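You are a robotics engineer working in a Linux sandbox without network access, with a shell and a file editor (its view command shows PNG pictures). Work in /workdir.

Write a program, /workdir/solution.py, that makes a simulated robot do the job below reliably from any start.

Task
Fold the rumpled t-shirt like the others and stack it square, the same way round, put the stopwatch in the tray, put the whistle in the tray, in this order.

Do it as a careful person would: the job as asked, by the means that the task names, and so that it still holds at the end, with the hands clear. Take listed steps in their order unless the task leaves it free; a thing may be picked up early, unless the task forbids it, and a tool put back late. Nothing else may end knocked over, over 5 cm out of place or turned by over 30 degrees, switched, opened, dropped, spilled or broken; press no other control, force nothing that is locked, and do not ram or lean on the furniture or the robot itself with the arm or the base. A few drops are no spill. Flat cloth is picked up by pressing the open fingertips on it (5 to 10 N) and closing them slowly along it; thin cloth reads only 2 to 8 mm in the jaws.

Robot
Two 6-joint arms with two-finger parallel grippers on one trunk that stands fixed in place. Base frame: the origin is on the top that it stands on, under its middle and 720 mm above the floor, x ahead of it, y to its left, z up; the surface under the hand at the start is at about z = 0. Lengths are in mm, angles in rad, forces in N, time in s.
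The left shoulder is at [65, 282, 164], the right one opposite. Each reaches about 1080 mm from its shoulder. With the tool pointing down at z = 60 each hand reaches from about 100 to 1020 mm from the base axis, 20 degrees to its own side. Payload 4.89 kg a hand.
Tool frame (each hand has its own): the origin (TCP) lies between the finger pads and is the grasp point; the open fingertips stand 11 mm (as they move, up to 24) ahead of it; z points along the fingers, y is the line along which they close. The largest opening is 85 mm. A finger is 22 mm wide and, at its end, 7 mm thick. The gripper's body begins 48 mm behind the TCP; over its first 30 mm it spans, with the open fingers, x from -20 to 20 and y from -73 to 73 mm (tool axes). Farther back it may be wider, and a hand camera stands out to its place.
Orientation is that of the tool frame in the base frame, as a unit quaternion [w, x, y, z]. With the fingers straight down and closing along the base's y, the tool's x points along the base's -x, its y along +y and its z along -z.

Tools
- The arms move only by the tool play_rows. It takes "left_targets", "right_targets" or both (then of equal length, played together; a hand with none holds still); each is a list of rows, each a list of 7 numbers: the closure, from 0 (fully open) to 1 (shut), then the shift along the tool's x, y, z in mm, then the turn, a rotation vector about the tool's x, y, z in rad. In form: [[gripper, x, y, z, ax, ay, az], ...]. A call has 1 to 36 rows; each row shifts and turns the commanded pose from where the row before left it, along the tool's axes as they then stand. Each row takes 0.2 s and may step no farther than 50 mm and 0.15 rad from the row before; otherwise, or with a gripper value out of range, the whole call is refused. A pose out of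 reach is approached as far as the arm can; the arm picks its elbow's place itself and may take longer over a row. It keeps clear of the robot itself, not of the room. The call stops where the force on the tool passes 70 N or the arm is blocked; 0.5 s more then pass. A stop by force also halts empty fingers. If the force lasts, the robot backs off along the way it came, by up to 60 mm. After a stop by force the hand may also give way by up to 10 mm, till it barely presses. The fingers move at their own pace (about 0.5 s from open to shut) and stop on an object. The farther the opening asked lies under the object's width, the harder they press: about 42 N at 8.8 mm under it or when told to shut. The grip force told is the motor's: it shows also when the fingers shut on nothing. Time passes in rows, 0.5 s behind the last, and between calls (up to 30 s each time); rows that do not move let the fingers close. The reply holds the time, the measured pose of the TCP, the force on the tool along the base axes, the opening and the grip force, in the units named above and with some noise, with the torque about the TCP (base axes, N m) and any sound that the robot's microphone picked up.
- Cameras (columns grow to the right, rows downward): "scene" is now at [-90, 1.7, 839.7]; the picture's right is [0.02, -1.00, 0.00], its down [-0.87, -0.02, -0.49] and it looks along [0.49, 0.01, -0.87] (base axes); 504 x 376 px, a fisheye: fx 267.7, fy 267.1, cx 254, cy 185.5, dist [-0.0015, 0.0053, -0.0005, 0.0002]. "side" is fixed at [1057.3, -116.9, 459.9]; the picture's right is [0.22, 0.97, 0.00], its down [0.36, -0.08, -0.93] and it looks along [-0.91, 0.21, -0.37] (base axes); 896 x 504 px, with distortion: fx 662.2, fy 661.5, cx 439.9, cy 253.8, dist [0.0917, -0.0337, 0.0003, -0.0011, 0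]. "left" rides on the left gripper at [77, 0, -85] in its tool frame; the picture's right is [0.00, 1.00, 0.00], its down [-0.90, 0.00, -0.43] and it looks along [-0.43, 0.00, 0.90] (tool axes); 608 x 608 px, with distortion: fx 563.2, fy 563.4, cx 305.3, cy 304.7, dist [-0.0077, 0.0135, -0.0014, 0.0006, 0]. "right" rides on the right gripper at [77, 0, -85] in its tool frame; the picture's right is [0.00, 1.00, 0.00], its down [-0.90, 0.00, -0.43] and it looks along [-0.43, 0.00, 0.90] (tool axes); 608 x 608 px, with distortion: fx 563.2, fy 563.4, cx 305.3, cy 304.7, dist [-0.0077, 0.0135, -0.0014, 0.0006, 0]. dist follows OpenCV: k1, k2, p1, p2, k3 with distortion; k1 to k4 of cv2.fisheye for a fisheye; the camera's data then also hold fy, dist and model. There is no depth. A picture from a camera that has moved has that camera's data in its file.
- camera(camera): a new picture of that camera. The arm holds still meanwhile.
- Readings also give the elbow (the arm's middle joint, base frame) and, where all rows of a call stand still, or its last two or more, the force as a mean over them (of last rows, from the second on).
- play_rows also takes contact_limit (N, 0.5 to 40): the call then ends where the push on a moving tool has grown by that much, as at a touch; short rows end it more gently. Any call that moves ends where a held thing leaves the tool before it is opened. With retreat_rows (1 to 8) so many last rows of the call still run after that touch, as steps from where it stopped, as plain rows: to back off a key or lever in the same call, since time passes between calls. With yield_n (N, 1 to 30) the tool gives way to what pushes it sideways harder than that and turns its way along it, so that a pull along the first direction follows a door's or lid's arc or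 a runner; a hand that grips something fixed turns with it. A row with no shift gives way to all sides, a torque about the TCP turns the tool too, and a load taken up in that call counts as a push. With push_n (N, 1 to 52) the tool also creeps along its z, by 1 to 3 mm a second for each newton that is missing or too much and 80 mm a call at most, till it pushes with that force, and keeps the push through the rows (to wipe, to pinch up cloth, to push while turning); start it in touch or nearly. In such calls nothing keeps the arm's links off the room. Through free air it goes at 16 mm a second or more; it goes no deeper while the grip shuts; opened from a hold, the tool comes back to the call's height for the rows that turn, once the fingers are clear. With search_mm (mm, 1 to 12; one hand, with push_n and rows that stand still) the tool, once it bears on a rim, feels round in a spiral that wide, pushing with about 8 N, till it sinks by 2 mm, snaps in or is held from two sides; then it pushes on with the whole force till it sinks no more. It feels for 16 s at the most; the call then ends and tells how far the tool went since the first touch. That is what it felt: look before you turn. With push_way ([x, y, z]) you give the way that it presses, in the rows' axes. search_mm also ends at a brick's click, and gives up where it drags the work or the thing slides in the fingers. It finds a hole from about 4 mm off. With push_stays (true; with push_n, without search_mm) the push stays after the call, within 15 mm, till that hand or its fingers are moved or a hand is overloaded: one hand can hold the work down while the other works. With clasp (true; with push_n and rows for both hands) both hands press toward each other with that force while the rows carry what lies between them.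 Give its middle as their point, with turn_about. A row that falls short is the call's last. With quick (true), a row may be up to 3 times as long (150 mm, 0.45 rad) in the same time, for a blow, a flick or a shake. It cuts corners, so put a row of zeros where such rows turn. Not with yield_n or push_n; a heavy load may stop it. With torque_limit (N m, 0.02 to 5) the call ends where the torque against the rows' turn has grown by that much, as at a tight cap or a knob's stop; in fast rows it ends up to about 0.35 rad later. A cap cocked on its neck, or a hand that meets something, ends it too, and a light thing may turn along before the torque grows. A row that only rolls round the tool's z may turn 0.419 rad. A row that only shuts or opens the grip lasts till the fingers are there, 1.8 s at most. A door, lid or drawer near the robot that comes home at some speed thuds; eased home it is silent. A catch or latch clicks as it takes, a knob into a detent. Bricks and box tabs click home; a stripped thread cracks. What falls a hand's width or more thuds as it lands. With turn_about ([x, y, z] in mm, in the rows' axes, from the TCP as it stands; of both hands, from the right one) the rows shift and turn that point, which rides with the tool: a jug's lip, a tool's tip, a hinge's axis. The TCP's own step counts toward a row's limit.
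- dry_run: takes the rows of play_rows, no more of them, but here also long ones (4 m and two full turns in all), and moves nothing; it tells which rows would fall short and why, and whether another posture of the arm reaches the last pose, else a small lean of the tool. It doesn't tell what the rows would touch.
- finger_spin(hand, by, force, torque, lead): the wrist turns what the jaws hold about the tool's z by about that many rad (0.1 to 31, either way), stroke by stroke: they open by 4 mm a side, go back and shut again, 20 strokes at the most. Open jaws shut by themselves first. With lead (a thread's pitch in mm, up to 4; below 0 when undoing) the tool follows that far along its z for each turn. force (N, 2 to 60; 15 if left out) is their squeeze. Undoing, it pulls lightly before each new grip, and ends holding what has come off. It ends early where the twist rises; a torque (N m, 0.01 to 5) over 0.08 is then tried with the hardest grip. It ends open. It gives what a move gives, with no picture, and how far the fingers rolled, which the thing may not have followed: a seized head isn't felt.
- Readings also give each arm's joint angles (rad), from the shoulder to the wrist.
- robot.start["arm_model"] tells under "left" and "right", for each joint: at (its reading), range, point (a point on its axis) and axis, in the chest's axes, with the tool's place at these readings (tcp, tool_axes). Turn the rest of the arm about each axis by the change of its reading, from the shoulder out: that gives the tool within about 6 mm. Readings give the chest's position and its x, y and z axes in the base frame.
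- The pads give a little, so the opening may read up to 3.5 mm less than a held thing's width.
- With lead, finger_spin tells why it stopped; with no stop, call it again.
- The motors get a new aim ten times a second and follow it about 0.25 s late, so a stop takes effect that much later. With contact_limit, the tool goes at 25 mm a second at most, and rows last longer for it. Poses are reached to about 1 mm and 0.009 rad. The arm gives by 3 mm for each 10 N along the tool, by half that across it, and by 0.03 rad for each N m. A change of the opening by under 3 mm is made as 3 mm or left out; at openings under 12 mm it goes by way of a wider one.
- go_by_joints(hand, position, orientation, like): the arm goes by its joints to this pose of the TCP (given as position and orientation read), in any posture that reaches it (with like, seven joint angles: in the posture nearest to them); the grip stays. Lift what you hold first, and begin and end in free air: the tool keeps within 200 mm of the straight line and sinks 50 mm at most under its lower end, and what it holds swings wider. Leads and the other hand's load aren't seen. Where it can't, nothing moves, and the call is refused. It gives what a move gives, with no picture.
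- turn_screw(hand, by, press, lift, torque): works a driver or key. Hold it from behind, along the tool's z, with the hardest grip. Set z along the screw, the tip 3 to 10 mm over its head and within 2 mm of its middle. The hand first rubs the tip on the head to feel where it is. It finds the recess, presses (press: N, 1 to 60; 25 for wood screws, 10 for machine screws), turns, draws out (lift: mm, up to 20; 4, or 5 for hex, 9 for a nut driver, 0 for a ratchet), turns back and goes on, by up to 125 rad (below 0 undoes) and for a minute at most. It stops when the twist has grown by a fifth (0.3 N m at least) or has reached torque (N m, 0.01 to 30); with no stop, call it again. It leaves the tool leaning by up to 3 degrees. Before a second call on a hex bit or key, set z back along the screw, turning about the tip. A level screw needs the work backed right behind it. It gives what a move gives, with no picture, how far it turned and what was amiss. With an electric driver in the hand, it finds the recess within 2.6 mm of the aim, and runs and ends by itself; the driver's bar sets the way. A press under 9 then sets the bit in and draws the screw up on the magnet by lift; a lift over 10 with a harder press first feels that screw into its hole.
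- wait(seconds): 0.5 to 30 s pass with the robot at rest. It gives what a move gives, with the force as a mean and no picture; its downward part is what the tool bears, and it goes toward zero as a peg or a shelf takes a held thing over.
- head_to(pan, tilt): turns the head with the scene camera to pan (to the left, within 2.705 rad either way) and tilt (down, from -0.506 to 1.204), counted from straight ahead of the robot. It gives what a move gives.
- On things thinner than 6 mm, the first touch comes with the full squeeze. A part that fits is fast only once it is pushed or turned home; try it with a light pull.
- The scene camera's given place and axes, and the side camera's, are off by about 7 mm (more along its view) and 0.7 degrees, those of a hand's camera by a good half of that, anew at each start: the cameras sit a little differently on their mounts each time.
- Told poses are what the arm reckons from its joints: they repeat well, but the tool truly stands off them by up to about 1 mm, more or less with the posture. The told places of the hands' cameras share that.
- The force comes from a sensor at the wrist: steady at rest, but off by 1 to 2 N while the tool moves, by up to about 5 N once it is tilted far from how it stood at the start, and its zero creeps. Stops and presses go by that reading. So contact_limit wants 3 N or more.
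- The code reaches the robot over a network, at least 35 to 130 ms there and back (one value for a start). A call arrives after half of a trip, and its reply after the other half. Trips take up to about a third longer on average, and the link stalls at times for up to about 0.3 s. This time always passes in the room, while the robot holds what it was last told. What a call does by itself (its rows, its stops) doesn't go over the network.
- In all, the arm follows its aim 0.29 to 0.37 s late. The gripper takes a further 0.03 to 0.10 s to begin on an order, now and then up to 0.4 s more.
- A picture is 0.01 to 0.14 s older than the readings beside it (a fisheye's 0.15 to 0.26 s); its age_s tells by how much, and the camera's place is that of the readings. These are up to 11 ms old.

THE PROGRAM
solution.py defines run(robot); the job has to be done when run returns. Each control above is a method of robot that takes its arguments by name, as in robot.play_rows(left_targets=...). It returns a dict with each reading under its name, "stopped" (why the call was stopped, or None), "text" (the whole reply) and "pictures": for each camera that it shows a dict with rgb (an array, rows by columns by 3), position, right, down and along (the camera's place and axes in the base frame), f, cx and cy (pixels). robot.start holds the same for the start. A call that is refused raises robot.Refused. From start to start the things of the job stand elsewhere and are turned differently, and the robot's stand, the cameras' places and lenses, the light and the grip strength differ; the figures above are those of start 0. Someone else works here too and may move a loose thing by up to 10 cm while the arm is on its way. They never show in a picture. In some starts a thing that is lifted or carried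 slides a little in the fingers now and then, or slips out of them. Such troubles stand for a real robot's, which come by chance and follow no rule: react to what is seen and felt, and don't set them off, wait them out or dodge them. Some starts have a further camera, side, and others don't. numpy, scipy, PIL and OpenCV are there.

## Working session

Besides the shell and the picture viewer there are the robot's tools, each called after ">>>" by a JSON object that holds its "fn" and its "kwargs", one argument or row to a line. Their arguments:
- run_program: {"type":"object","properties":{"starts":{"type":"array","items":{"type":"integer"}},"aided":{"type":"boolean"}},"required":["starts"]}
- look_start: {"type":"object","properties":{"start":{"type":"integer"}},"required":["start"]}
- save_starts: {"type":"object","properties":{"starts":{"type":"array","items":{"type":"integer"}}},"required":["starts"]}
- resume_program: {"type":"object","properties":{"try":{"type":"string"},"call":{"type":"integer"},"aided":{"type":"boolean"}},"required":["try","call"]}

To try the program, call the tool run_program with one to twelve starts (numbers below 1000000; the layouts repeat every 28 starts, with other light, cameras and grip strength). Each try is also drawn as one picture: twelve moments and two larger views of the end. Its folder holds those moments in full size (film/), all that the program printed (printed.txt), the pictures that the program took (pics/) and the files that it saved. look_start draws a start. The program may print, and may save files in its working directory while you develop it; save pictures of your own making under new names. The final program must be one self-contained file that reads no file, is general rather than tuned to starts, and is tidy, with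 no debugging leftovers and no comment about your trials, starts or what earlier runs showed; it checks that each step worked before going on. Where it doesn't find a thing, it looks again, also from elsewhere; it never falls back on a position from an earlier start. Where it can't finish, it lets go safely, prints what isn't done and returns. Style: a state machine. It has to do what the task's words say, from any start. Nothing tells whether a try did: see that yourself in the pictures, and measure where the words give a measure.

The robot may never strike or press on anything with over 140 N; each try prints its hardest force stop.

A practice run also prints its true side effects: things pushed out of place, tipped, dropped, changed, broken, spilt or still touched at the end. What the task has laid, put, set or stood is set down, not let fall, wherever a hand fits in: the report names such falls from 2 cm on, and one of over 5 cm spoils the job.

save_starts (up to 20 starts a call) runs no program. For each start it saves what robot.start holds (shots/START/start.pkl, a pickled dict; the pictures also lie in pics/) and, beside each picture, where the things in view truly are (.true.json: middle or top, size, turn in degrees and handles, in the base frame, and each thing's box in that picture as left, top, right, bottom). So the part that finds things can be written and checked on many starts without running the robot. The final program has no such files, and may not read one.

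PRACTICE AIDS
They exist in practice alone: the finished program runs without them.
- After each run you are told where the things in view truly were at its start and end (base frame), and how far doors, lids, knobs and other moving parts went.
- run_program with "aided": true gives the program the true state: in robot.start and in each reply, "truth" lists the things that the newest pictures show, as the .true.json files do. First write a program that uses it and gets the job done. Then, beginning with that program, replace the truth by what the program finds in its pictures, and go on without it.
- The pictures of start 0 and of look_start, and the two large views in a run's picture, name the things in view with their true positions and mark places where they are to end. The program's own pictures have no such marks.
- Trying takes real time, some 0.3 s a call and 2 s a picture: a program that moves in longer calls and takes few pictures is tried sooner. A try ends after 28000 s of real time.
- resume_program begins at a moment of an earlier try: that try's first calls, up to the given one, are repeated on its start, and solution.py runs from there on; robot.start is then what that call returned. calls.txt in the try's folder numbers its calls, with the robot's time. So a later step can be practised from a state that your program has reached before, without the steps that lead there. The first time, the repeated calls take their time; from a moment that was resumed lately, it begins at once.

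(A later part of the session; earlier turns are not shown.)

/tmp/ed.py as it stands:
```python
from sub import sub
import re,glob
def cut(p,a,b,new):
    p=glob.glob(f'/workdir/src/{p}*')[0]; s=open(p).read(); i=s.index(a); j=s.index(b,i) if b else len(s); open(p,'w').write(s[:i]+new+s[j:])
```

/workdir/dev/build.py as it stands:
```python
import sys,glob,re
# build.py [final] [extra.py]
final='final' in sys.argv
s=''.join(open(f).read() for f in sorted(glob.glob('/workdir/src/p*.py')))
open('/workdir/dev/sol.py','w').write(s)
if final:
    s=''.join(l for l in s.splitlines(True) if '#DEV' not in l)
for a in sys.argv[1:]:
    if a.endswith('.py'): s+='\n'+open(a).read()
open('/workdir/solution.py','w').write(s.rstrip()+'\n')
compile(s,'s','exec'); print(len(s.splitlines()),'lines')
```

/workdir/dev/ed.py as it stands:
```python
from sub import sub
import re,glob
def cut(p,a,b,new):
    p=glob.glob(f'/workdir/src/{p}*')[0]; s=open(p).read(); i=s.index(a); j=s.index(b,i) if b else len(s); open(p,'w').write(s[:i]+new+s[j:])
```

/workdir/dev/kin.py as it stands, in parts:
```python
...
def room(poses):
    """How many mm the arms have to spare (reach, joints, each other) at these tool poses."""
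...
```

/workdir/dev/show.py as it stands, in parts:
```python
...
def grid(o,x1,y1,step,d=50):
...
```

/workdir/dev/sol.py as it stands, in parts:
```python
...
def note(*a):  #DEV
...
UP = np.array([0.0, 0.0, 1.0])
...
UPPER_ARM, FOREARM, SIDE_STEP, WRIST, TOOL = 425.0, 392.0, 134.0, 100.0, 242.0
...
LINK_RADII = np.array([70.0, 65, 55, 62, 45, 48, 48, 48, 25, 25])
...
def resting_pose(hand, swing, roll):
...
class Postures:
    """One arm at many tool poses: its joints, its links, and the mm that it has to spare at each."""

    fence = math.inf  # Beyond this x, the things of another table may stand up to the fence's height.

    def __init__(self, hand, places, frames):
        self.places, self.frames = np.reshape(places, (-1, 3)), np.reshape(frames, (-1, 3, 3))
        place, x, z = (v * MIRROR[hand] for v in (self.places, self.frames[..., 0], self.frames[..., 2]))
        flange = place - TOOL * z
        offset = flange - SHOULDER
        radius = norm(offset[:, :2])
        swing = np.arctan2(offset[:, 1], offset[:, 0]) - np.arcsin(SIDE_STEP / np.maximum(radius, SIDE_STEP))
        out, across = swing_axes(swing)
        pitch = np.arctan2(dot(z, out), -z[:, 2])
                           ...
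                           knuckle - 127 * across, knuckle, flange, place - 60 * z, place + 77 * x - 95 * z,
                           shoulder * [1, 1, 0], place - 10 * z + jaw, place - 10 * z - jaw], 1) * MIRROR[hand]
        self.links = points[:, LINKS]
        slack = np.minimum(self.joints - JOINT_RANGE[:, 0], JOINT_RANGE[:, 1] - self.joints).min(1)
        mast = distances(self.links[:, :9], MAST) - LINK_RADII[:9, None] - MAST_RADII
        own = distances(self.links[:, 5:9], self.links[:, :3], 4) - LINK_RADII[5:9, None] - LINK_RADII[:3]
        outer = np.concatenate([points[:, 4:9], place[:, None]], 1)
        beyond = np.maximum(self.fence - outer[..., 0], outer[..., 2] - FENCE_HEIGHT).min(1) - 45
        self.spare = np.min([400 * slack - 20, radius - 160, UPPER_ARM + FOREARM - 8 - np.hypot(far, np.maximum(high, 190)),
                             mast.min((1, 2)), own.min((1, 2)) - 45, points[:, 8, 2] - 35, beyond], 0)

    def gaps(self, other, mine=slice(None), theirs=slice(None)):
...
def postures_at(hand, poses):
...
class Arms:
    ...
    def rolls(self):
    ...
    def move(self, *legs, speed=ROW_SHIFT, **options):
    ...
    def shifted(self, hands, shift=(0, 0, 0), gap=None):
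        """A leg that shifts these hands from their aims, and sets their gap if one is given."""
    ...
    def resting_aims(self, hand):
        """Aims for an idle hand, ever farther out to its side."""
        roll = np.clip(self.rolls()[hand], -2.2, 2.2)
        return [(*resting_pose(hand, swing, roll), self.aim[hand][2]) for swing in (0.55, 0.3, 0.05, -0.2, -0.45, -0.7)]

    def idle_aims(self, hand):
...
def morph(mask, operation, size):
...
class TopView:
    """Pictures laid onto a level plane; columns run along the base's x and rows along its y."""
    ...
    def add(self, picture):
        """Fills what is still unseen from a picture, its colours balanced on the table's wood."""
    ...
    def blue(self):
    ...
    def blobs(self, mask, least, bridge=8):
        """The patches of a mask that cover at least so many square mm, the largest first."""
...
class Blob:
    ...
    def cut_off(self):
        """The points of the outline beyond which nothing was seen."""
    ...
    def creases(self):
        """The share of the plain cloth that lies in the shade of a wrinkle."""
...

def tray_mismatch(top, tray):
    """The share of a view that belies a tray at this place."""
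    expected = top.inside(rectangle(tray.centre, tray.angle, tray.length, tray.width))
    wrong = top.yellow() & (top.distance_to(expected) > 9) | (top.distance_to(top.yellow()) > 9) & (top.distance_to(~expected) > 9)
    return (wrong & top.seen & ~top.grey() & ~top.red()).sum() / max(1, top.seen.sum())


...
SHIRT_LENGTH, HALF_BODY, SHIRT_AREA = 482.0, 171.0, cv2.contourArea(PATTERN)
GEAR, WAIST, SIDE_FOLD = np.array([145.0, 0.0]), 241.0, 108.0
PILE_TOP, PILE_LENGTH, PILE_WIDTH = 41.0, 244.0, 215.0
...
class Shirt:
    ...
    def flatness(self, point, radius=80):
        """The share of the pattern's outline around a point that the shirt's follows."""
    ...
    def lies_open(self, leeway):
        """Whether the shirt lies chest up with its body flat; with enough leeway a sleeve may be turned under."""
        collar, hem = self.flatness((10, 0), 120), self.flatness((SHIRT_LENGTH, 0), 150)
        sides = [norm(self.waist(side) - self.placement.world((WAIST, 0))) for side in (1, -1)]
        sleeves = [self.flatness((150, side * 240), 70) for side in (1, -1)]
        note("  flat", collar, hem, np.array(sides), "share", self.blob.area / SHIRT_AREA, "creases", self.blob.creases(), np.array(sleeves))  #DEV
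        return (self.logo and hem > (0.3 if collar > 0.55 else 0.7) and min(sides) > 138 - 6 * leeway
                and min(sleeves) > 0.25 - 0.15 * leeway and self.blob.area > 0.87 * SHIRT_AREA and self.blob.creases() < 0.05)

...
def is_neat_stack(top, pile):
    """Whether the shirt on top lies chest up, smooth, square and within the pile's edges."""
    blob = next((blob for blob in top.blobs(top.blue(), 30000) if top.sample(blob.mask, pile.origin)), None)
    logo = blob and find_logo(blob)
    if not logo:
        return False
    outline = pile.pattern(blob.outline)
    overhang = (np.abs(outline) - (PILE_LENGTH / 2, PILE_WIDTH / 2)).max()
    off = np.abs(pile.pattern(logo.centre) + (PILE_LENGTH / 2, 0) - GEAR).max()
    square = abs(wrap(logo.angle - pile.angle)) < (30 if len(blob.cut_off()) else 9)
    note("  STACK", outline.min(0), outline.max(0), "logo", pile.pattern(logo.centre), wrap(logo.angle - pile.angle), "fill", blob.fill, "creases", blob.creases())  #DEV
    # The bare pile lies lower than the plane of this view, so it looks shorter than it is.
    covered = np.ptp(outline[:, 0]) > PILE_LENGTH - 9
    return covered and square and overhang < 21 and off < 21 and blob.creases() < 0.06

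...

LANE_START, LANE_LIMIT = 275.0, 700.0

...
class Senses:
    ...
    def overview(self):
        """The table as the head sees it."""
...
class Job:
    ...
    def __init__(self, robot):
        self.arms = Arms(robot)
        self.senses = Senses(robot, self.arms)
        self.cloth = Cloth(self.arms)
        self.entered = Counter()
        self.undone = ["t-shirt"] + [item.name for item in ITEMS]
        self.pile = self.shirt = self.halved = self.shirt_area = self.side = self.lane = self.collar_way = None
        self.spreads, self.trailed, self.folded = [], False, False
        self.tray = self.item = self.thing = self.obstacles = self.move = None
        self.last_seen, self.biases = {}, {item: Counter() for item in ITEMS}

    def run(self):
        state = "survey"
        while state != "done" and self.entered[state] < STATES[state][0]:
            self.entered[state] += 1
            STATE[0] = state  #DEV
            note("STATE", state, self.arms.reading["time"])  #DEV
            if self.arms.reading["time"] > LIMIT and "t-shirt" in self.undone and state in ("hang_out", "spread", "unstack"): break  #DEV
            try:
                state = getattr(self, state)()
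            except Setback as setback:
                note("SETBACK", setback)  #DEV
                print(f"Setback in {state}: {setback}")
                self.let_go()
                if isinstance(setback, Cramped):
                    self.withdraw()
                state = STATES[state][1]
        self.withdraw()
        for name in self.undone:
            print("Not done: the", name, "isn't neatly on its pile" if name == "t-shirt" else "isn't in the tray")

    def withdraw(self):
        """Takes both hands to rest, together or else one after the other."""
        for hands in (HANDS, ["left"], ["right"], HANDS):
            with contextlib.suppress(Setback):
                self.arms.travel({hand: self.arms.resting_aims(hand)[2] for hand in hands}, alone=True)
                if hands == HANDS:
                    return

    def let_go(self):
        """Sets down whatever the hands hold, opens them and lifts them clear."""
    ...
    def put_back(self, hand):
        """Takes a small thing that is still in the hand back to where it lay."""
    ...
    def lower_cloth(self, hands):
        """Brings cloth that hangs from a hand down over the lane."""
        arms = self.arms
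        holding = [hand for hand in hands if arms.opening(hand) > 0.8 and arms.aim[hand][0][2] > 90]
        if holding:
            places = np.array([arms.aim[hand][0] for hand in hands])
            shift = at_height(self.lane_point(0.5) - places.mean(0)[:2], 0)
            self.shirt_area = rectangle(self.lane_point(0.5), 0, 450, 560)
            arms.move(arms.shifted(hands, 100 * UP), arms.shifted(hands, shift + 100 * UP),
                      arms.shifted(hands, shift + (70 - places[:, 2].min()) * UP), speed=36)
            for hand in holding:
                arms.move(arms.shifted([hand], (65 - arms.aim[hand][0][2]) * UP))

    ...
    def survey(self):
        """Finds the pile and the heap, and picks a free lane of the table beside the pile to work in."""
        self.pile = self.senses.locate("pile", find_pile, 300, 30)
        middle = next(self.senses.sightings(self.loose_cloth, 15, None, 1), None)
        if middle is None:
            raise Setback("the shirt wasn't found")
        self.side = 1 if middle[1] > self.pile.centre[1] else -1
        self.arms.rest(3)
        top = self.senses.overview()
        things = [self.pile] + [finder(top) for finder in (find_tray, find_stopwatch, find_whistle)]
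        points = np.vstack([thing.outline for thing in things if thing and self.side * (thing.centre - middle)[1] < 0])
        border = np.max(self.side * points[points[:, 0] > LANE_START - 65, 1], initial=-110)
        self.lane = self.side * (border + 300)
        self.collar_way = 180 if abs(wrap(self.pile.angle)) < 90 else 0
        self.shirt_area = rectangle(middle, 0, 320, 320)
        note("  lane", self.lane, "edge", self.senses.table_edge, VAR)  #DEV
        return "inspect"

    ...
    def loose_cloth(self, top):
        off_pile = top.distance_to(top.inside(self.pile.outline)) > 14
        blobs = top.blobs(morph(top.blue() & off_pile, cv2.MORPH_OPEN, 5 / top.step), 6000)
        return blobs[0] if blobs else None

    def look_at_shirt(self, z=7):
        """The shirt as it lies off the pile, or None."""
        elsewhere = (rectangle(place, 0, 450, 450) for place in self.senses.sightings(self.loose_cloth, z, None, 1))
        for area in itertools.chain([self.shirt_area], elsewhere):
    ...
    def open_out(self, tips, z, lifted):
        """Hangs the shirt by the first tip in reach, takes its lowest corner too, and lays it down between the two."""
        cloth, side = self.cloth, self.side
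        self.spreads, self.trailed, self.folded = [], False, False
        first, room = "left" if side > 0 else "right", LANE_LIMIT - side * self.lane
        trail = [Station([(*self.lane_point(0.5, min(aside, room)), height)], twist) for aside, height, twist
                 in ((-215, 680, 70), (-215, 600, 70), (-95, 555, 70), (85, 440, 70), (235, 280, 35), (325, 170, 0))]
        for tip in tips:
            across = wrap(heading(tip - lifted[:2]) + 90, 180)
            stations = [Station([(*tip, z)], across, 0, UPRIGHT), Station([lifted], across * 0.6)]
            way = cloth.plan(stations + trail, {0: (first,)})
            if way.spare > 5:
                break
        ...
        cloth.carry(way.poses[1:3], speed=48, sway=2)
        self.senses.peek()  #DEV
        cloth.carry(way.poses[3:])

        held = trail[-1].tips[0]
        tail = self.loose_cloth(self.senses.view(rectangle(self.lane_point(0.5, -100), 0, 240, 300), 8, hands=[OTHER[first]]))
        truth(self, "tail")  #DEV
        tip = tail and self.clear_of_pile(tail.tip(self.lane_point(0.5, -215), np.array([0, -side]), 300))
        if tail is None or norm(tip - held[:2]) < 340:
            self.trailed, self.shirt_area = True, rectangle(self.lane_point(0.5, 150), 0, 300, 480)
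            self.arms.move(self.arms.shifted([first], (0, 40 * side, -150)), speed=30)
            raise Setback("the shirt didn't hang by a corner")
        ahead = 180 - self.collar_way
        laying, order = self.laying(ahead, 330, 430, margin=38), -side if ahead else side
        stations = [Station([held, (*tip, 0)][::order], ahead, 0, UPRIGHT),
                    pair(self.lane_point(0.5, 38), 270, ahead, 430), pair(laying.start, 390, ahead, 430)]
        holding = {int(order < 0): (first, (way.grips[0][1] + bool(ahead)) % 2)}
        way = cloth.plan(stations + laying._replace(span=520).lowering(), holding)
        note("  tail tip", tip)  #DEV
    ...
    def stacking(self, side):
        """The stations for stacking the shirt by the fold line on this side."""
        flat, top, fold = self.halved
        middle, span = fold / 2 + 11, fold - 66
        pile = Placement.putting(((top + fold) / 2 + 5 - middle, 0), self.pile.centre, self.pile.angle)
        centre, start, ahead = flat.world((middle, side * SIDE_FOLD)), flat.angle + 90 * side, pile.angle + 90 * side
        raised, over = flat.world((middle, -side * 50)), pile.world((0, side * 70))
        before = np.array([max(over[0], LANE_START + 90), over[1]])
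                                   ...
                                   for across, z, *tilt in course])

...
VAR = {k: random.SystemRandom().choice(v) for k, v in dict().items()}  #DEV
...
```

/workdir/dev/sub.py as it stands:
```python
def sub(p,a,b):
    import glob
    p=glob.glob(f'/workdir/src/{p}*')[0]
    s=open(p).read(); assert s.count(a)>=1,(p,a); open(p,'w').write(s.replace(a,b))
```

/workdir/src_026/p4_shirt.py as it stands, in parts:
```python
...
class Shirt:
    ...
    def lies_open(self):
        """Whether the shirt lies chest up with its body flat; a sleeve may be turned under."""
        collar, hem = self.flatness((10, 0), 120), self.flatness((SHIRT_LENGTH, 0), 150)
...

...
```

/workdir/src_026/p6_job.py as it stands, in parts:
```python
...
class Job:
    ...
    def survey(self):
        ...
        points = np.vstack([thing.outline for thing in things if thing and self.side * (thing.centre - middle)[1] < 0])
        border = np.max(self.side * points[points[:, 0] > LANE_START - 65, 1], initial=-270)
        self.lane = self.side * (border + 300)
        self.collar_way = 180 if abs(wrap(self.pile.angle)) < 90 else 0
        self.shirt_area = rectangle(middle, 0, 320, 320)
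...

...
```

```bash
cd /workdir; PYTHONPATH=dev:$PYTHONPATH python3 - <<'E'
from ed import *
sub('p1','''    fence = math.inf  # Beyond this x, the things of another table may stand up to the fence's height.
''','''    fence = math.inf  # Beyond this x, the things of another table may stand up to the fence's height.
    wall = (1, math.inf)  # To this side and so far out, a wall may stand.
''')
sub('p1','''        self.spare = np.min([400 * slack - 20, radius - 160, UPPER_ARM + FOREARM - 8 - np.hypot(far, np.maximum(high, 190)),
                             mast.min((1, 2)), own.min((1, 2)) - 45, points[:, 8, 2] - 35, beyond], 0)
''','''        beside = self.wall[1] - (self.wall[0] * self.links[:, 2:, :, 1] + LINK_RADII[2:, None]).max((1, 2))
        self.spare = np.min([400 * slack - 20, radius - 160, UPPER_ARM + FOREARM - 8 - np.hypot(far, np.maximum(high, 190)),
                             mast.min((1, 2)), own.min((1, 2)) - 45, points[:, 8, 2] - 35, beyond, beside], 0)
''')
sub('p2','''        """Aims for an idle hand, ever farther out to its side."""
        roll = np.clip(self.rolls()[hand], -2.2, 2.2)
        return [(*resting_pose(hand, swing, roll), self.aim[hand][2]) for swing in (0.55, 0.3, 0.05, -0.2, -0.45, -0.7)]
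''','''        """Aims for an idle hand, ever farther out to its side as long as there is room."""
        roll = np.clip(self.rolls()[hand], -2.2, 2.2)
        aims = [(*resting_pose(hand, swing, roll), self.aim[hand][2]) for swing in (0.55, 0.3, 0.05, -0.2, -0.45, -0.7)]
        farthest = np.flatnonzero(postures_at(hand, aims).spare > 10).max(initial=2)
        return [aims[min(k, farthest)] for k in range(len(aims))]
''')
sub('p3','''def tray_mismatch(''','''def find_table_side(picture, side):
    """How far to this side the wood ends, as seen beside the robot's base, or None."""
    low, high = sorted((440 * side, 1000 * side))
    top = TopView((-40, low), (90, high), 3.0, 0).add(picture)
    r, _, b = cv2.split(top.rgb)
    paleness = np.ma.median(np.ma.array(np.log((b + 5) / (r + 5)), mask=~top.seen), 1)
    steps = side * (paleness[10:] - paleness[:-10]).filled(0)
    return side * top.grid[5 + np.argmax(steps), 0, 1] if steps.max() > 0.14 else None


def tray_mismatch(''')
sub('p4','GEAR, WAIST, SIDE_FOLD = np.array([145.0, 0.0]), 241.0, 108.0','GEAR, WAIST, SIDE_FOLD = np.array([145.0, 0.0]), 240.0, 108.0')
sub('p4','''        """Whether the shirt lies chest up with its body flat; with enough leeway a sleeve may be turned under."""''','''        """Whether the shirt lies chest up with its body flat; a sleeve may be turned under."""''')
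sub('p4','''        sleeves = [self.flatness((150, side * 240), 70) for side in (1, -1)]
''','''        sleeves = [self.flatness((150, side * 240), 70) for side in (1, -1)]  #DEV
''')
sub('p4','''                and min(sleeves) > 0.25 - 0.15 * leeway and self.blob.area''','''                and self.blob.area''')
sub('p4','''< (30 if len(blob.cut_off()) else 9)''','''< (30 if len(blob.cut_off()) else 12)''')
sub('p4','''overhang < 21 and off < 21 and blob.creases() < 0.06''','''overhang < 28 and off < 28 and blob.creases() < 0.08''')
sub('p5','LANE_START, LANE_LIMIT = 275.0, 700.0','LANE_START = 275.0')
sub('p6','''        self.pile = self.shirt = self.halved = self.shirt_area = self.side = self.lane = self.collar_way = None
''','''        self.side = self.table_side = self.lane = self.collar_way = None
        self.pile = self.shirt = self.halved = self.shirt_area = None
''')
sub('p6','''        top = self.senses.overview()
        things =''','''        top = self.senses.overview()
        self.table_side = find_table_side(top.pictures[0], self.side) or max(500, self.side * middle[1] + 450)
        Postures.wall = self.side, self.table_side + 85
        things =''')
sub('p6','''1], initial=-110)
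        self.lane = self.side * (border + 300)
''','''1], initial=-270)
        self.lane = self.side * np.clip(border + 300, min(190, self.table_side - 430), self.table_side - 290)
''')
sub('p6','''note("  lane", self.lane, "edge", self.senses.table_edge, VAR)''','''note("  lane", self.lane, "edge", self.senses.table_edge, "side", self.table_side, VAR)''')
sub('p6','''        blobs = top.blobs(morph(top.blue() & off_pile, cv2.MORPH_OPEN, 5 / top.step), 6000)
        return blobs[0] if blobs else None
''','''        blobs = top.blobs(morph(top.blue() & off_pile, cv2.MORPH_OPEN, 5 / top.step), 6000)
        return next((blob for blob in blobs if self.is_on_table(blob.points.mean(0))), None)

    def is_on_table(self, point):
        return point[0] < self.senses.table_edge and (self.table_side is None or self.side * point[1] < self.table_side)
''')
sub('p6','LANE_LIMIT - side * self.lane','self.table_side - 90 - side * self.lane')
sub('p6','(0, 40 * side, -150)','(0, -30 * side, -150)')
sub('p6','(top + fold) / 2 + 5 - middle','(top + fold) / 2 + 4 - middle')
sub('p6','''        with contextlib.suppress(Setback):
            if shut and self.item:
                self.put_back(shut[0])
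            elif shut:
                self.lower_cloth(shut)
''','''        for _ in range(3 if shut else 0):
            with contextlib.suppress(Setback):
                if self.item:
                    self.put_back(shut[0])
                else:
                    self.lower_cloth(shut)
                break
''')
sub('p6','''            arms.move(arms.shifted(hands, 100 * UP), arms.shifted(hands, shift + 100 * UP),
                      arms.shifted(hands, shift + (70 - places[:, 2].min()) * UP), speed=36)
''','''            arms.move(*(arms.shifted(hands, shift + rise * UP) for rise in (60, 70 - places[:, 2].min())), speed=36)
''')
sub('p6','''            except Setback as setback:
''','''            except (Setback, ValueError, IndexError, cv2.error, self.arms.robot.Refused) as setback:
                if not isinstance(setback, Setback): note("CRASH", __import__("traceback").format_exc())  #DEV
''')
E
python3 dev/build.py; cat dev/fake.py | head -70
```

```text
1693 lines
"""A kinematic stand-in for the robot, to catch slips of the pen offline."""
import sys; sys.path.insert(0,'/workdir/dev')
from sol import *
import sol
class Fake:
    class Refused(Exception): pass
    def __init__(s,start):
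        s.start=pickle.load(open(f'/workdir/shots/{start}/start.pkl','rb')); s.r=dict(s.start); s.r['stopped']=None; s.r['text']=''
        s.scene=Picture('scene',s.start['pictures']['scene'],Arms(s)); s.worst=200
    def play_rows(s,**k):
        r=dict(s.r); P={}
        n=len(k.get('left_targets') or k['right_targets']); assert n<=36
        for h in HANDS:
            p=np.array(r[h+'_position']); w,x,y,z=r[h+'_orientation']; R=Rotation.from_quat([x,y,z,w]); P[h]=[]
            for row in k.get(h+'_targets',[[None,0,0,0,0,0,0]]*n):
                assert norm(row[1:4])<=50 and norm(row[4:])<=0.15,row
                p=p+R.apply(row[1:4]); R=R*Rotation.from_rotvec(row[4:]); P[h].append((p,R.as_matrix()))
                if row[0] is not None: r[h+'_opening']=max(4,85*(1-row[0]))
            x,y,z,w=R.as_quat(); r[h+'_position']=p; r[h+'_orientation']=[w,x,y,z]
            low=p[2]-tool_place(np.zeros(3),R.as_matrix(),r[h+'_opening'])[2]
            r[h+'_contact_force']=[0,0,max(0,(2-low)*3.3)]
        a,b=(Postures(h,[x[0] for x in P[h]],[x[1] for x in P[h]]) for h in HANDS)
        w=[a.spare.min(),b.spare.min(),(distances(a.links,b.links)-LINK_RADII[:,None]-LINK_RADII).min()-42]
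        if min(w)<0: note('   TIGHT',np.array(w))
        r['time']=round(r['time']+0.2*n+0.7,1); s.r=r; return r
    def head_to(s,pan,tilt):
        s.r=dict(s.r); s.r['head pan, tilt']=[pan,tilt]; return s.r
    def camera(s,camera):
        d=dict(s.start['pictures'][camera])
        if camera in HANDS:
            w,x,y,z=s.r[camera+'_orientation']; M=Rotation.from_quat([x,y,z,w]).as_matrix()
            d['position']=np.array(s.r[camera+'_position'])+M@CAMERA_PLACE; A=CAMERA_AXES@M.T
            d['right'],d['down'],d['along']=A
            u,v=np.meshgrid(np.arange(608),np.arange(608))
            ray=np.stack([(u-d['cx'])/d['f'],(v-d['cy'])/d['f'],u*0+1],-1)@A
            pts=d['position']+ray*((15-d['position'][2])/np.minimum(ray[...,2:],-.01))
            d['rgb']=cv2.remap(s.scene.rgb,s.scene.project(pts)[0],None,1)
        return {**s.r,'pictures':{camera:d}}
def fake_shirt(job,place,clip=(-999,999)):
    top=TopView((0,-900),(900,900),2.0,5); top.seen[:]=True; top.rgb[:]=WOOD
    q=place.pattern(top.grid[...,:2]); m=top.inside(place.world(PATTERN))&(q[...,1]>clip[0])&(q[...,1]<clip[1])
    if clip[0]==-998: m=m&(q[...,0]<244)|(abs(q[...,1])<171)&(abs(q[...,0]-133)<111)
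    if clip[0]==-997: m&=(q-(126,-268))@np.array([.777,-.63])<10
    top.rgb[m]=(30,65,125); d=norm(q-GEAR); top.rgb[(d>20)&(d<35)]=200; top.rgb[(abs(q[...,0]-195)<8)&(abs(q[...,1])<48)]=200
    job.shirt=Shirt(top.blobs(top.blue(),6000)[0]); return job.shirt
if __name__=='__main__':
    import os; os.makedirs('/tmp/f',exist_ok=True); os.chdir('/tmp/f'); os.system('rm -f *')
    for st in sys.argv[1:]:
        note('=====',st)
        j=Job(Fake(int(st)))
        def go(s):
            STATE[0]=s; j.entered[s]+=1; note('STATE',s,j.arms.reading['time']); note(' ->',getattr(j,s)())
        def pretend(c,a,clip=(-999,999)):
            def f(z=5):
                j.senses.view(j.shirt_area,z); return fake_shirt(j,Placement.putting((241,0),np.array(c),a),clip)
            j.look_at_shirt=f; go('inspect')
        try:
            go('survey'); go('inspect'); go('hang_out')
            r=180-j.collar_way; f=unit(r)
            pretend(j.laying(r,330,0,38).end-30*f+45*unit(r+90),39+r,(-997,999)); go('spread')
            c=j.shirt_area.mean(0); pretend(c,float(open('log.txt').read().split('ahead')[-1].split()[0])+180); go('halve')
            pretend(j.lane_point(.45)+119*f,r,(-998,999)); go('stack'); go('pat_down'); go('check_stack'); go('unstack')
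        except Setback as e: note('SETBACK',e)
```

```bash
cd /workdir; grep -c table_side solution.py; sed -i 's/norm(tip - held\[:2\]) < 340/False/' dev/sol.py; timeout 500 python3 dev/fake.py 0 2 7 12 16 20; grep -E "=====|lane|plan|TIGHT|SETBACK|routes" /tmp/f/log.txt | cut -c1-110 | awk '/plan/{printf "%s ",$(NF-2); next}{printf "\n%s ",$0}'; python3 dev/build.py
```

```text
8

===== 0 
  lane -269.0 edge 684.0 side 796.0 {} 23.56 45.4 72.78 21.58 25.22 27.07 27.07 18.27 18.0 131.03 131.03 23.56 45.4 72.78 
===== 2 
   TIGHT [34.7, -59.98, 182.79] 
  lane 199.0 edge 600.0 side 755.0 {} 14.71 9.4 15.9 21.1 28.88 9.03 9.03 5.18 5.25 
  routes [-23.0, -27.0, -70.0, -70.0, -90.0, 0.0] 31 20.92 13.53 
  routes [-50.0, 5.0] 20 29.15 
SETBACK the shirt didn't hang by a corner 
===== 7 
   TIGHT [-134.77, 176.13, 178.09] 
  lane -96.0 edge 705.0 side 526.0 {} 37.02 54.14 49.74 19.41 23.71 79.59 79.59 -4.83 15.17 131.03 
  routes [-14.0, 6.0] 17 131.03 36.5 54.14 49.74 
===== 12 
  lane -410.0 edge 702.0 side 787.0 {} 22.96 23.09 31.13 2.98 
   TIGHT [66.66, 115.42, -1.04] 27.01 25.0 20.98 5.68 -62.96 131.03 131.03 22.96 23.09 38.28 
===== 16 
  lane 271.0 edge 669.0 side 779.0 {} 29.58 21.27 30.84 33.93 35.0 19.0 19.0 
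  routes [-37.0, 13.0] 12 6.73 3.61 
  routes [-18.0, -51.0, -79.0, -36.0, -59.0, -79.0, -8.0, -30.0, -36.0, -51.0, 0.0] 42 34.75 18.8 
  routes [-26.0, -54.0, -83.0, -67.0, 20.0] 21 29.58 
  routes [-10.0, 20.0] 20 21.27 30.84 
===== 20 
   TIGHT [-86.87, 158.3, 97.74] 
  lane -293.0 edge 687.0 side 697.0 {} 26.52 28.11 58.1 20.94 18.94 32.5 34.14 2.46 16.29 
  routes [-18.0, 0.0] 18 131.03 
  routes [-106.0, -9.0, 30.0] 19 131.03 26.52 28.11 58.1 1693 lines
```

>>> {"fn": "run_program", "kwargs": {
  "starts": [91,96,105,86,100,104,87,92,98,108,85,95],
  "aided": true
}}

```text
start 91: the program ran to its end; ended at 235 s after 118 calls; force stops 0; side effects: none; picture: runs/034_start91/film.png
truly, at the start (base frame, mm): rumpled team t-shirt middle [389.0, 18.0, 26.0], its own corners (two of the hem, then the upper outer ends) [[432.0, 59.0, 6.0], [424.0, 6.0, 2.0], [368.0, 46.0, 1.0], [442.0, -118.0, 7.0]], the middle of its top edge [365.0, -32.0, 2.0], 21% lying open; stopwatch middle [235.0, 397.0, 10.0], turned -121.0 degrees; match tray top [226.0, 622.0, 4.0], turned 19.0 degrees; whistle middle [480.0, 640.0, 9.0], turned 28.0 degrees; tray middle [226.0, 622.0, 15.0], turned 19.0 degrees
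truly, at the end (base frame, mm): rumpled team t-shirt middle [498.0, 373.0, 52.0], its own corners (two of the hem, then the upper outer ends) [[366.0, 370.0, 43.0], [400.0, 424.0, 43.0], [448.0, 342.0, 42.0], [482.0, 395.0, 50.0]], the middle of its top edge [388.0, 420.0, 49.0], 29% lying open; stopwatch middle [250.0, 636.0, 14.0], turned -71.0 degrees; match tray top [226.0, 622.0, 4.0], turned 19.0 degrees; whistle middle [188.0, 619.0, 13.0], turned -73.0 degrees; folded team t-shirt middle [495.0, 384.0, 31.0], turned 67.0 degrees; folded team t-shirt middle [485.0, 380.0, 10.0], turned 64.0 degrees

start 96: the program ran to its end; ended at 239 s after 113 calls; force stops 0; side effects: none; picture: runs/034_start96/film.png
truly, at the start (base frame, mm): rumpled team t-shirt middle [354.0, -302.0, 26.0], its own corners (two of the hem, then the upper outer ends) [[409.0, -279.0, 6.0], [383.0, -326.0, 2.0], [345.0, -269.0, 1.0], [355.0, -448.0, 7.0]], the middle of its top edge [314.0, -340.0, 2.0], 20% lying open; stopwatch middle [235.0, -83.0, 10.0], turned 60.0 degrees; match tray top [235.0, 335.0, 4.0], turned 76.0 degrees; whistle middle [399.0, 381.0, 9.0], turned 39.0 degrees; folded team t-shirt middle [504.0, 125.0, 31.0], turned 98.0 degrees; folded team t-shirt middle [492.0, 114.0, 10.0], turned 96.0 degrees
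truly, at the end (base frame, mm): rumpled team t-shirt middle [512.0, 132.0, 52.0], its own corners (two of the hem, then the upper outer ends) [[415.0, 129.0, 43.0], [376.0, 179.0, 42.0], [511.0, 106.0, 50.0], [479.0, 173.0, 42.0]], the middle of its top edge [390.0, 105.0, 57.0], 28% lying open; stopwatch middle [229.0, 307.0, 14.0], turned 167.0 degrees; match tray top [235.0, 335.0, 4.0], turned 76.0 degrees; whistle middle [249.0, 379.0, 13.0], turned 140.0 degrees; folded team t-shirt middle [504.0, 125.0, 31.0], turned 98.0 degrees; folded team t-shirt middle [492.0, 114.0, 10.0], turned 96.0 degrees; tray middle [235.0, 335.0, 15.0], turned 76.0 degrees

start 105: the program ran to its end; ended at 240 s after 124 calls; force stops 0; side effects: none; picture: runs/034_start105/film.png
truly, at the start (base frame, mm): rumpled team t-shirt middle [399.0, -196.0, 26.0], its own corners (two of the hem, then the upper outer ends) [[453.0, -171.0, 6.0], [429.0, -219.0, 2.0], [388.0, -163.0, 1.0], [407.0, -342.0, 7.0]], the middle of its top edge [361.0, -236.0, 2.0], 20% lying open; stopwatch middle [119.0, 62.0, 10.0], turned 70.0 degrees; match tray top [208.0, 227.0, 4.0], turned 4.0 degrees; whistle middle [339.0, 378.0, 9.0], turned -169.0 degrees; folded team t-shirt middle [499.0, 71.0, 31.0], turned 99.0 degrees; folded team t-shirt middle [488.0, 59.0, 10.0], turned 96.0 degrees; tray middle [208.0, 227.0, 15.0], turned 4.0 degrees
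truly, at the end (base frame, mm): rumpled team t-shirt middle [518.0, 76.0, 51.0], its own corners (two of the hem, then the upper outer ends) [[429.0, 40.0, 43.0], [408.0, 118.0, 45.0], [507.0, 61.0, 57.0], [478.0, 111.0, 42.0]], the middle of its top edge [393.0, 54.0, 43.0], 30% lying open; stopwatch middle [237.0, 230.0, 14.0], turned 94.0 degrees; match tray top [208.0, 227.0, 4.0], turned 4.0 degrees; whistle middle [168.0, 226.0, 13.0], turned 91.0 degrees; folded team t-shirt middle [499.0, 71.0, 31.0], turned 99.0 degrees; folded team t-shirt middle [488.0, 59.0, 10.0], turned 96.0 degrees; tray middle [208.0, 227.0, 15.0], turned 4.0 degrees

start 86: the program ran to its end; ended at 240 s after 114 calls; force stops 0; side effects: team shirt is still touched; picture: runs/034_start86/film.png
truly, at the start (base frame, mm): rumpled team t-shirt middle [207.0, 187.0, 26.0], its own corners (two of the hem, then the upper outer ends) [[160.0, 150.0, 6.0], [173.0, 202.0, 2.0], [225.0, 157.0, 1.0], [166.0, 327.0, 7.0]], the middle of its top edge [235.0, 234.0, 2.0], 20% lying open; stopwatch middle [253.0, -133.0, 10.0], turned -4.0 degrees; match tray top [304.0, -290.0, 4.0], turned -92.0 degrees; whistle middle [301.0, -439.0, 9.0], turned -87.0 degrees; leaflet middle [727.0, 50.0, 133.0], turned 90.0 degrees; tray middle [304.0, -290.0, 15.0], turned -92.0 degrees
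truly, at the end (base frame, mm): rumpled team t-shirt middle [56.0, -195.0, 54.0], its own corners (two of the hem, then the upper outer ends) [[185.0, -155.0, 40.0], [179.0, -221.0, 43.0], [70.0, -177.0, 43.0], [57.0, -244.0, 68.0]], the middle of its top edge [166.0, -188.0, 48.0], 28% lying open; stopwatch middle [303.0, -256.0, 14.0], turned -2.0 degrees; match tray top [304.0, -290.0, 4.0], turned -92.0 degrees; whistle middle [300.0, -329.0, 13.0], turned 17.0 degrees; tray middle [304.0, -290.0, 15.0], turned -92.0 degrees; leaflet middle [727.0, 50.0, 133.0], turned 90.0 degrees
Setback in pat_down: no free way for the arms

start 100: the program ran to its end; ended at 253 s after 115 calls; force stops 0; side effects: none; picture: runs/034_start100/film.png
truly, at the start (base frame, mm): rumpled team t-shirt middle [279.0, 210.0, 26.0], its own corners (two of the hem, then the upper outer ends) [[222.0, 196.0, 6.0], [255.0, 238.0, 2.0], [284.0, 176.0, 1.0], [300.0, 355.0, 7.0]], the middle of its top edge [325.0, 242.0, 2.0], 20% lying open; stopwatch middle [384.0, -50.0, 10.0], turned 116.0 degrees; match tray top [369.0, -330.0, 4.0], turned 172.0 degrees; whistle middle [419.0, -178.0, 9.0], turned -115.0 degrees; leaflet middle [777.0, 100.0, 133.0], turned 90.0 degrees; tray middle [369.0, -330.0, 15.0], turned 172.0 degrees
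truly, at the end (base frame, mm): rumpled team t-shirt middle [64.0, -195.0, 52.0], its own corners (two of the hem, then the upper outer ends) [[184.0, -166.0, 45.0], [178.0, -220.0, 43.0], [75.0, -162.0, 42.0], [90.0, -242.0, 52.0]], the middle of its top edge [183.0, -181.0, 50.0], 27% lying open; stopwatch middle [395.0, -332.0, 14.0], turned 82.0 degrees; match tray top [369.0, -330.0, 4.0], turned 171.0 degrees; whistle middle [326.0, -325.0, 13.0], turned -103.0 degrees; tray middle [369.0, -330.0, 15.0], turned 171.0 degrees; leaflet middle [777.0, 100.0, 133.0], turned 90.0 degrees

start 104: the program ran to its end; ended at 255 s after 113 calls; force stops 0; side effects: none; picture: runs/034_start104/film.png
truly, at the start (base frame, mm): rumpled team t-shirt middle [380.0, -98.0, 26.0], its own corners (two of the hem, then the upper outer ends) [[436.0, -76.0, 6.0], [409.0, -123.0, 2.0], [372.0, -64.0, 1.0], [378.0, -244.0, 7.0]], the middle of its top edge [339.0, -135.0, 2.0], 20% lying open; stopwatch middle [214.0, 32.0, 10.0], turned 102.0 degrees; match tray top [216.0, 324.0, 4.0], turned 70.0 degrees; whistle middle [337.0, 527.0, 9.0], turned -118.0 degrees; folded team t-shirt middle [511.0, 256.0, 31.0], turned 99.0 degrees; folded team t-shirt middle [500.0, 245.0, 10.0], turned 96.0 degrees
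truly, at the end (base frame, mm): rumpled team t-shirt middle [521.0, 257.0, 52.0], its own corners (two of the hem, then the upper outer ends) [[408.0, 199.0, 43.0], [416.0, 264.0, 43.0], [509.0, 219.0, 42.0], [491.0, 292.0, 54.0]], the middle of its top edge [398.0, 238.0, 46.0], 29% lying open; stopwatch middle [232.0, 349.0, 14.0], turned 70.0 degrees; match tray top [216.0, 324.0, 4.0], turned 70.0 degrees; whistle middle [197.0, 296.0, 13.0], turned 153.0 degrees; folded team t-shirt middle [511.0, 256.0, 31.0], turned 99.0 degrees; folded team t-shirt middle [500.0, 245.0, 10.0], turned 96.0 degrees; tray middle [216.0, 324.0, 15.0], turned 70.0 degrees

start 87: the program ran to its end; ended at 228 s after 115 calls; force stops 0; side effects: none; picture: runs/034_start87/film.png
truly, at the start (base frame, mm): rumpled team t-shirt middle [352.0, -156.0, 26.0], its own corners (two of the hem, then the upper outer ends) [[405.0, -128.0, 6.0], [382.0, -177.0, 2.0], [339.0, -123.0, 1.0], [365.0, -301.0, 7.0]], the middle of its top edge [315.0, -197.0, 2.0], 21% lying open; stopwatch middle [95.0, 98.0, 10.0], turned 172.0 degrees; match tray top [246.0, 340.0, 4.0], turned 88.0 degrees; whistle middle [397.0, 486.0, 9.0], turned -125.0 degrees; folded team t-shirt middle [526.0, 261.0, 31.0], turned 93.0 degrees; folded team t-shirt middle [517.0, 256.0, 10.0], turned 90.0 degrees
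truly, at the end (base frame, mm): rumpled team t-shirt middle [535.0, 254.0, 53.0], its own corners (two of the hem, then the upper outer ends) [[411.0, 187.0, 48.0], [420.0, 252.0, 43.0], [509.0, 213.0, 45.0], [514.0, 268.0, 55.0]], the middle of its top edge [419.0, 253.0, 53.0], 28% lying open; stopwatch middle [252.0, 369.0, 14.0], turned -2.0 degrees; match tray top [246.0, 340.0, 4.0], turned 88.0 degrees; whistle middle [246.0, 299.0, 13.0], turned 171.0 degrees; folded team t-shirt middle [526.0, 261.0, 31.0], turned 93.0 degrees; folded team t-shirt middle [517.0, 256.0, 10.0], turned 90.0 degrees; tray middle [246.0, 340.0, 15.0], turned 88.0 degrees

start 92: the program ran to its end; ended at 239 s after 118 calls; force stops 0; side effects: none; picture: runs/034_start92/film.png
truly, at the start (base frame, mm): rumpled team t-shirt middle [429.0, -142.0, 26.0], its own corners (two of the hem, then the upper outer ends) [[482.0, -115.0, 6.0], [459.0, -164.0, 2.0], [416.0, -110.0, 1.0], [441.0, -288.0, 7.0]], the middle of its top edge [392.0, -184.0, 2.0], 20% lying open; stopwatch middle [207.0, 412.0, 10.0], turned -94.0 degrees; match tray top [220.0, 114.0, 4.0], turned 24.0 degrees; whistle middle [359.0, 460.0, 9.0], turned -14.0 degrees; folded team t-shirt middle [524.0, 279.0, 31.0], turned 96.0 degrees
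truly, at the end (base frame, mm): rumpled team t-shirt middle [540.0, 281.0, 52.0], its own corners (two of the hem, then the upper outer ends) [[423.0, 219.0, 43.0], [446.0, 277.0, 43.0], [527.0, 246.0, 42.0], [524.0, 289.0, 62.0]], the middle of its top edge [417.0, 268.0, 46.0], 28% lying open; stopwatch middle [190.0, 97.0, 14.0], turned -65.0 degrees; match tray top [220.0, 114.0, 4.0], turned 24.0 degrees; whistle middle [252.0, 122.0, 13.0], turned -50.0 degrees; folded team t-shirt middle [524.0, 279.0, 31.0], turned 96.0 degrees; folded team t-shirt middle [511.0, 270.0, 10.0], turned 94.0 degrees; tray middle [220.0, 114.0, 15.0], turned 24.0 degrees

start 98: the program ran to its end; ended at 246 s after 123 calls; force stops 0; side effects: none; picture: runs/034_start98/film.png
truly, at the start (base frame, mm): rumpled team t-shirt middle [393.0, -116.0, 26.0], its own corners (two of the hem, then the upper outer ends) [[449.0, -95.0, 6.0], [420.0, -141.0, 2.0], [384.0, -82.0, 1.0], [388.0, -262.0, 7.0]], the middle of its top edge [351.0, -152.0, 2.0], 20% lying open; stopwatch middle [244.0, 98.0, 10.0], turned -45.0 degrees; match tray top [201.0, 235.0, 4.0], turned -4.0 degrees; whistle middle [476.0, 542.0, 9.0], turned 97.0 degrees; folded team t-shirt middle [482.0, 175.0, 31.0], turned 89.0 degrees; folded team t-shirt middle [473.0, 173.0, 10.0], turned 86.0 degrees
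truly, at the end (base frame, mm): rumpled team t-shirt middle [500.0, 179.0, 52.0], its own corners (two of the hem, then the upper outer ends) [[374.0, 145.0, 43.0], [389.0, 220.0, 43.0], [486.0, 146.0, 42.0], [471.0, 221.0, 52.0]], the middle of its top edge [385.0, 175.0, 48.0], 29% lying open; stopwatch middle [232.0, 231.0, 14.0], turned -94.0 degrees; match tray top [201.0, 235.0, 4.0], turned -4.0 degrees; whistle middle [161.0, 236.0, 13.0], turned 82.0 degrees; folded team t-shirt middle [482.0, 175.0, 31.0], turned 89.0 degrees; folded team t-shirt middle [473.0, 173.0, 10.0], turned 86.0 degrees; tray middle [201.0, 235.0, 15.0], turned -4.0 degrees
Setback in pick_up: the whistle is no longer where it was

start 108: the program ran to its end; ended at 259 s after 123 calls; force stops 0; side effects: none; picture: runs/034_start108/film.png
truly, at the start (base frame, mm): rumpled team t-shirt middle [366.0, -316.0, 26.0], its own corners (two of the hem, then the upper outer ends) [[418.0, -287.0, 6.0], [396.0, -337.0, 2.0], [353.0, -283.0, 1.0], [381.0, -461.0, 7.0]], the middle of its top edge [329.0, -357.0, 2.0], 20% lying open; stopwatch middle [118.0, 60.0, 10.0], turned -130.0 degrees; match tray top [227.0, 273.0, 4.0], turned -87.0 degrees; whistle middle [420.0, 301.0, 9.0], turned 107.0 degrees; folded team t-shirt middle [480.0, 95.0, 31.0], turned 100.0 degrees; folded team t-shirt middle [468.0, 82.0, 10.0], turned 97.0 degrees
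truly, at the end (base frame, mm): rumpled team t-shirt middle [497.0, 104.0, 51.0], its own corners (two of the hem, then the upper outer ends) [[373.0, 47.0, 43.0], [365.0, 132.0, 43.0], [492.0, 87.0, 51.0], [476.0, 147.0, 42.0]], the middle of its top edge [390.0, 76.0, 48.0], 30% lying open; stopwatch middle [226.0, 302.0, 14.0], turned -177.0 degrees; match tray top [227.0, 273.0, 4.0], turned -87.0 degrees; whistle middle [235.0, 229.0, 13.0], turned -6.0 degrees; folded team t-shirt middle [480.0, 95.0, 31.0], turned 100.0 degrees; folded team t-shirt middle [468.0, 82.0, 10.0], turned 97.0 degrees; tray middle [227.0, 273.0, 15.0], turned -87.0 degrees
Setback in pick_up: the whistle is no longer where it was

start 85: the program ran to its end; ended at 233 s after 115 calls; force stops 0; side effects: none; picture: runs/034_start85/film.png
truly, at the start (base frame, mm): rumpled team t-shirt middle [348.0, -226.0, 26.0], its own corners (two of the hem, then the upper outer ends) [[407.0, -215.0, 6.0], [371.0, -255.0, 2.0], [345.0, -191.0, 1.0], [319.0, -369.0, 7.0]], the middle of its top edge [301.0, -255.0, 2.0], 20% lying open; stopwatch middle [106.0, -36.0, 10.0], turned -33.0 degrees; match tray top [220.0, 288.0, 4.0], turned 127.0 degrees; whistle middle [433.0, 413.0, 9.0], turned 94.0 degrees; folded team t-shirt middle [493.0, 157.0, 31.0], turned 91.0 degrees; folded team t-shirt middle [484.0, 152.0, 10.0], turned 89.0 degrees
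truly, at the end (base frame, mm): rumpled team t-shirt middle [497.0, 156.0, 53.0], its own corners (two of the hem, then the upper outer ends) [[379.0, 104.0, 43.0], [392.0, 167.0, 43.0], [470.0, 119.0, 42.0], [470.0, 176.0, 57.0]], the middle of its top edge [375.0, 158.0, 47.0], 27% lying open; stopwatch middle [202.0, 309.0, 14.0], turned -144.0 degrees; match tray top [220.0, 288.0, 4.0], turned 127.0 degrees; whistle middle [231.0, 243.0, 13.0], turned -55.0 degrees; folded team t-shirt middle [493.0, 157.0, 31.0], turned 91.0 degrees; folded team t-shirt middle [484.0, 152.0, 10.0], turned 89.0 degrees; tray middle [220.0, 288.0, 15.0], turned 127.0 degrees

start 95: the program ran to its end; ended at 239 s after 115 calls; force stops 0; side effects: none; picture: runs/034_start95/film.png
truly, at the start (base frame, mm): rumpled team t-shirt middle [362.0, -281.0, 26.0], its own corners (two of the hem, then the upper outer ends) [[410.0, -246.0, 6.0], [395.0, -298.0, 2.0], [344.0, -251.0, 1.0], [396.0, -423.0, 7.0]], the middle of its top edge [331.0, -328.0, 2.0], 20% lying open; stopwatch middle [165.0, -34.0, 10.0], turned 137.0 degrees; match tray top [245.0, 335.0, 4.0], turned 80.0 degrees; whistle middle [430.0, 388.0, 9.0], turned -72.0 degrees; folded team t-shirt middle [489.0, 143.0, 31.0], turned 90.0 degrees; folded team t-shirt middle [480.0, 140.0, 10.0], turned 87.0 degrees; tray middle [245.0, 335.0, 15.0], turned 80.0 degrees
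truly, at the end (base frame, mm): rumpled team t-shirt middle [493.0, 145.0, 52.0], its own corners (two of the hem, then the upper outer ends) [[393.0, 128.0, 43.0], [391.0, 173.0, 43.0], [477.0, 104.0, 42.0], [456.0, 186.0, 52.0]], the middle of its top edge [366.0, 143.0, 40.0], 29% lying open; stopwatch middle [237.0, 296.0, 14.0], turned 169.0 degrees; match tray top [245.0, 335.0, 4.0], turned 80.0 degrees; whistle middle [253.0, 362.0, 13.0], turned -78.0 degrees; folded team t-shirt middle [489.0, 143.0, 31.0], turned 90.0 degrees; folded team t-shirt middle [480.0, 140.0, 10.0], turned 87.0 degrees; tray middle [245.0, 335.0, 15.0], turned 80.0 degrees
```

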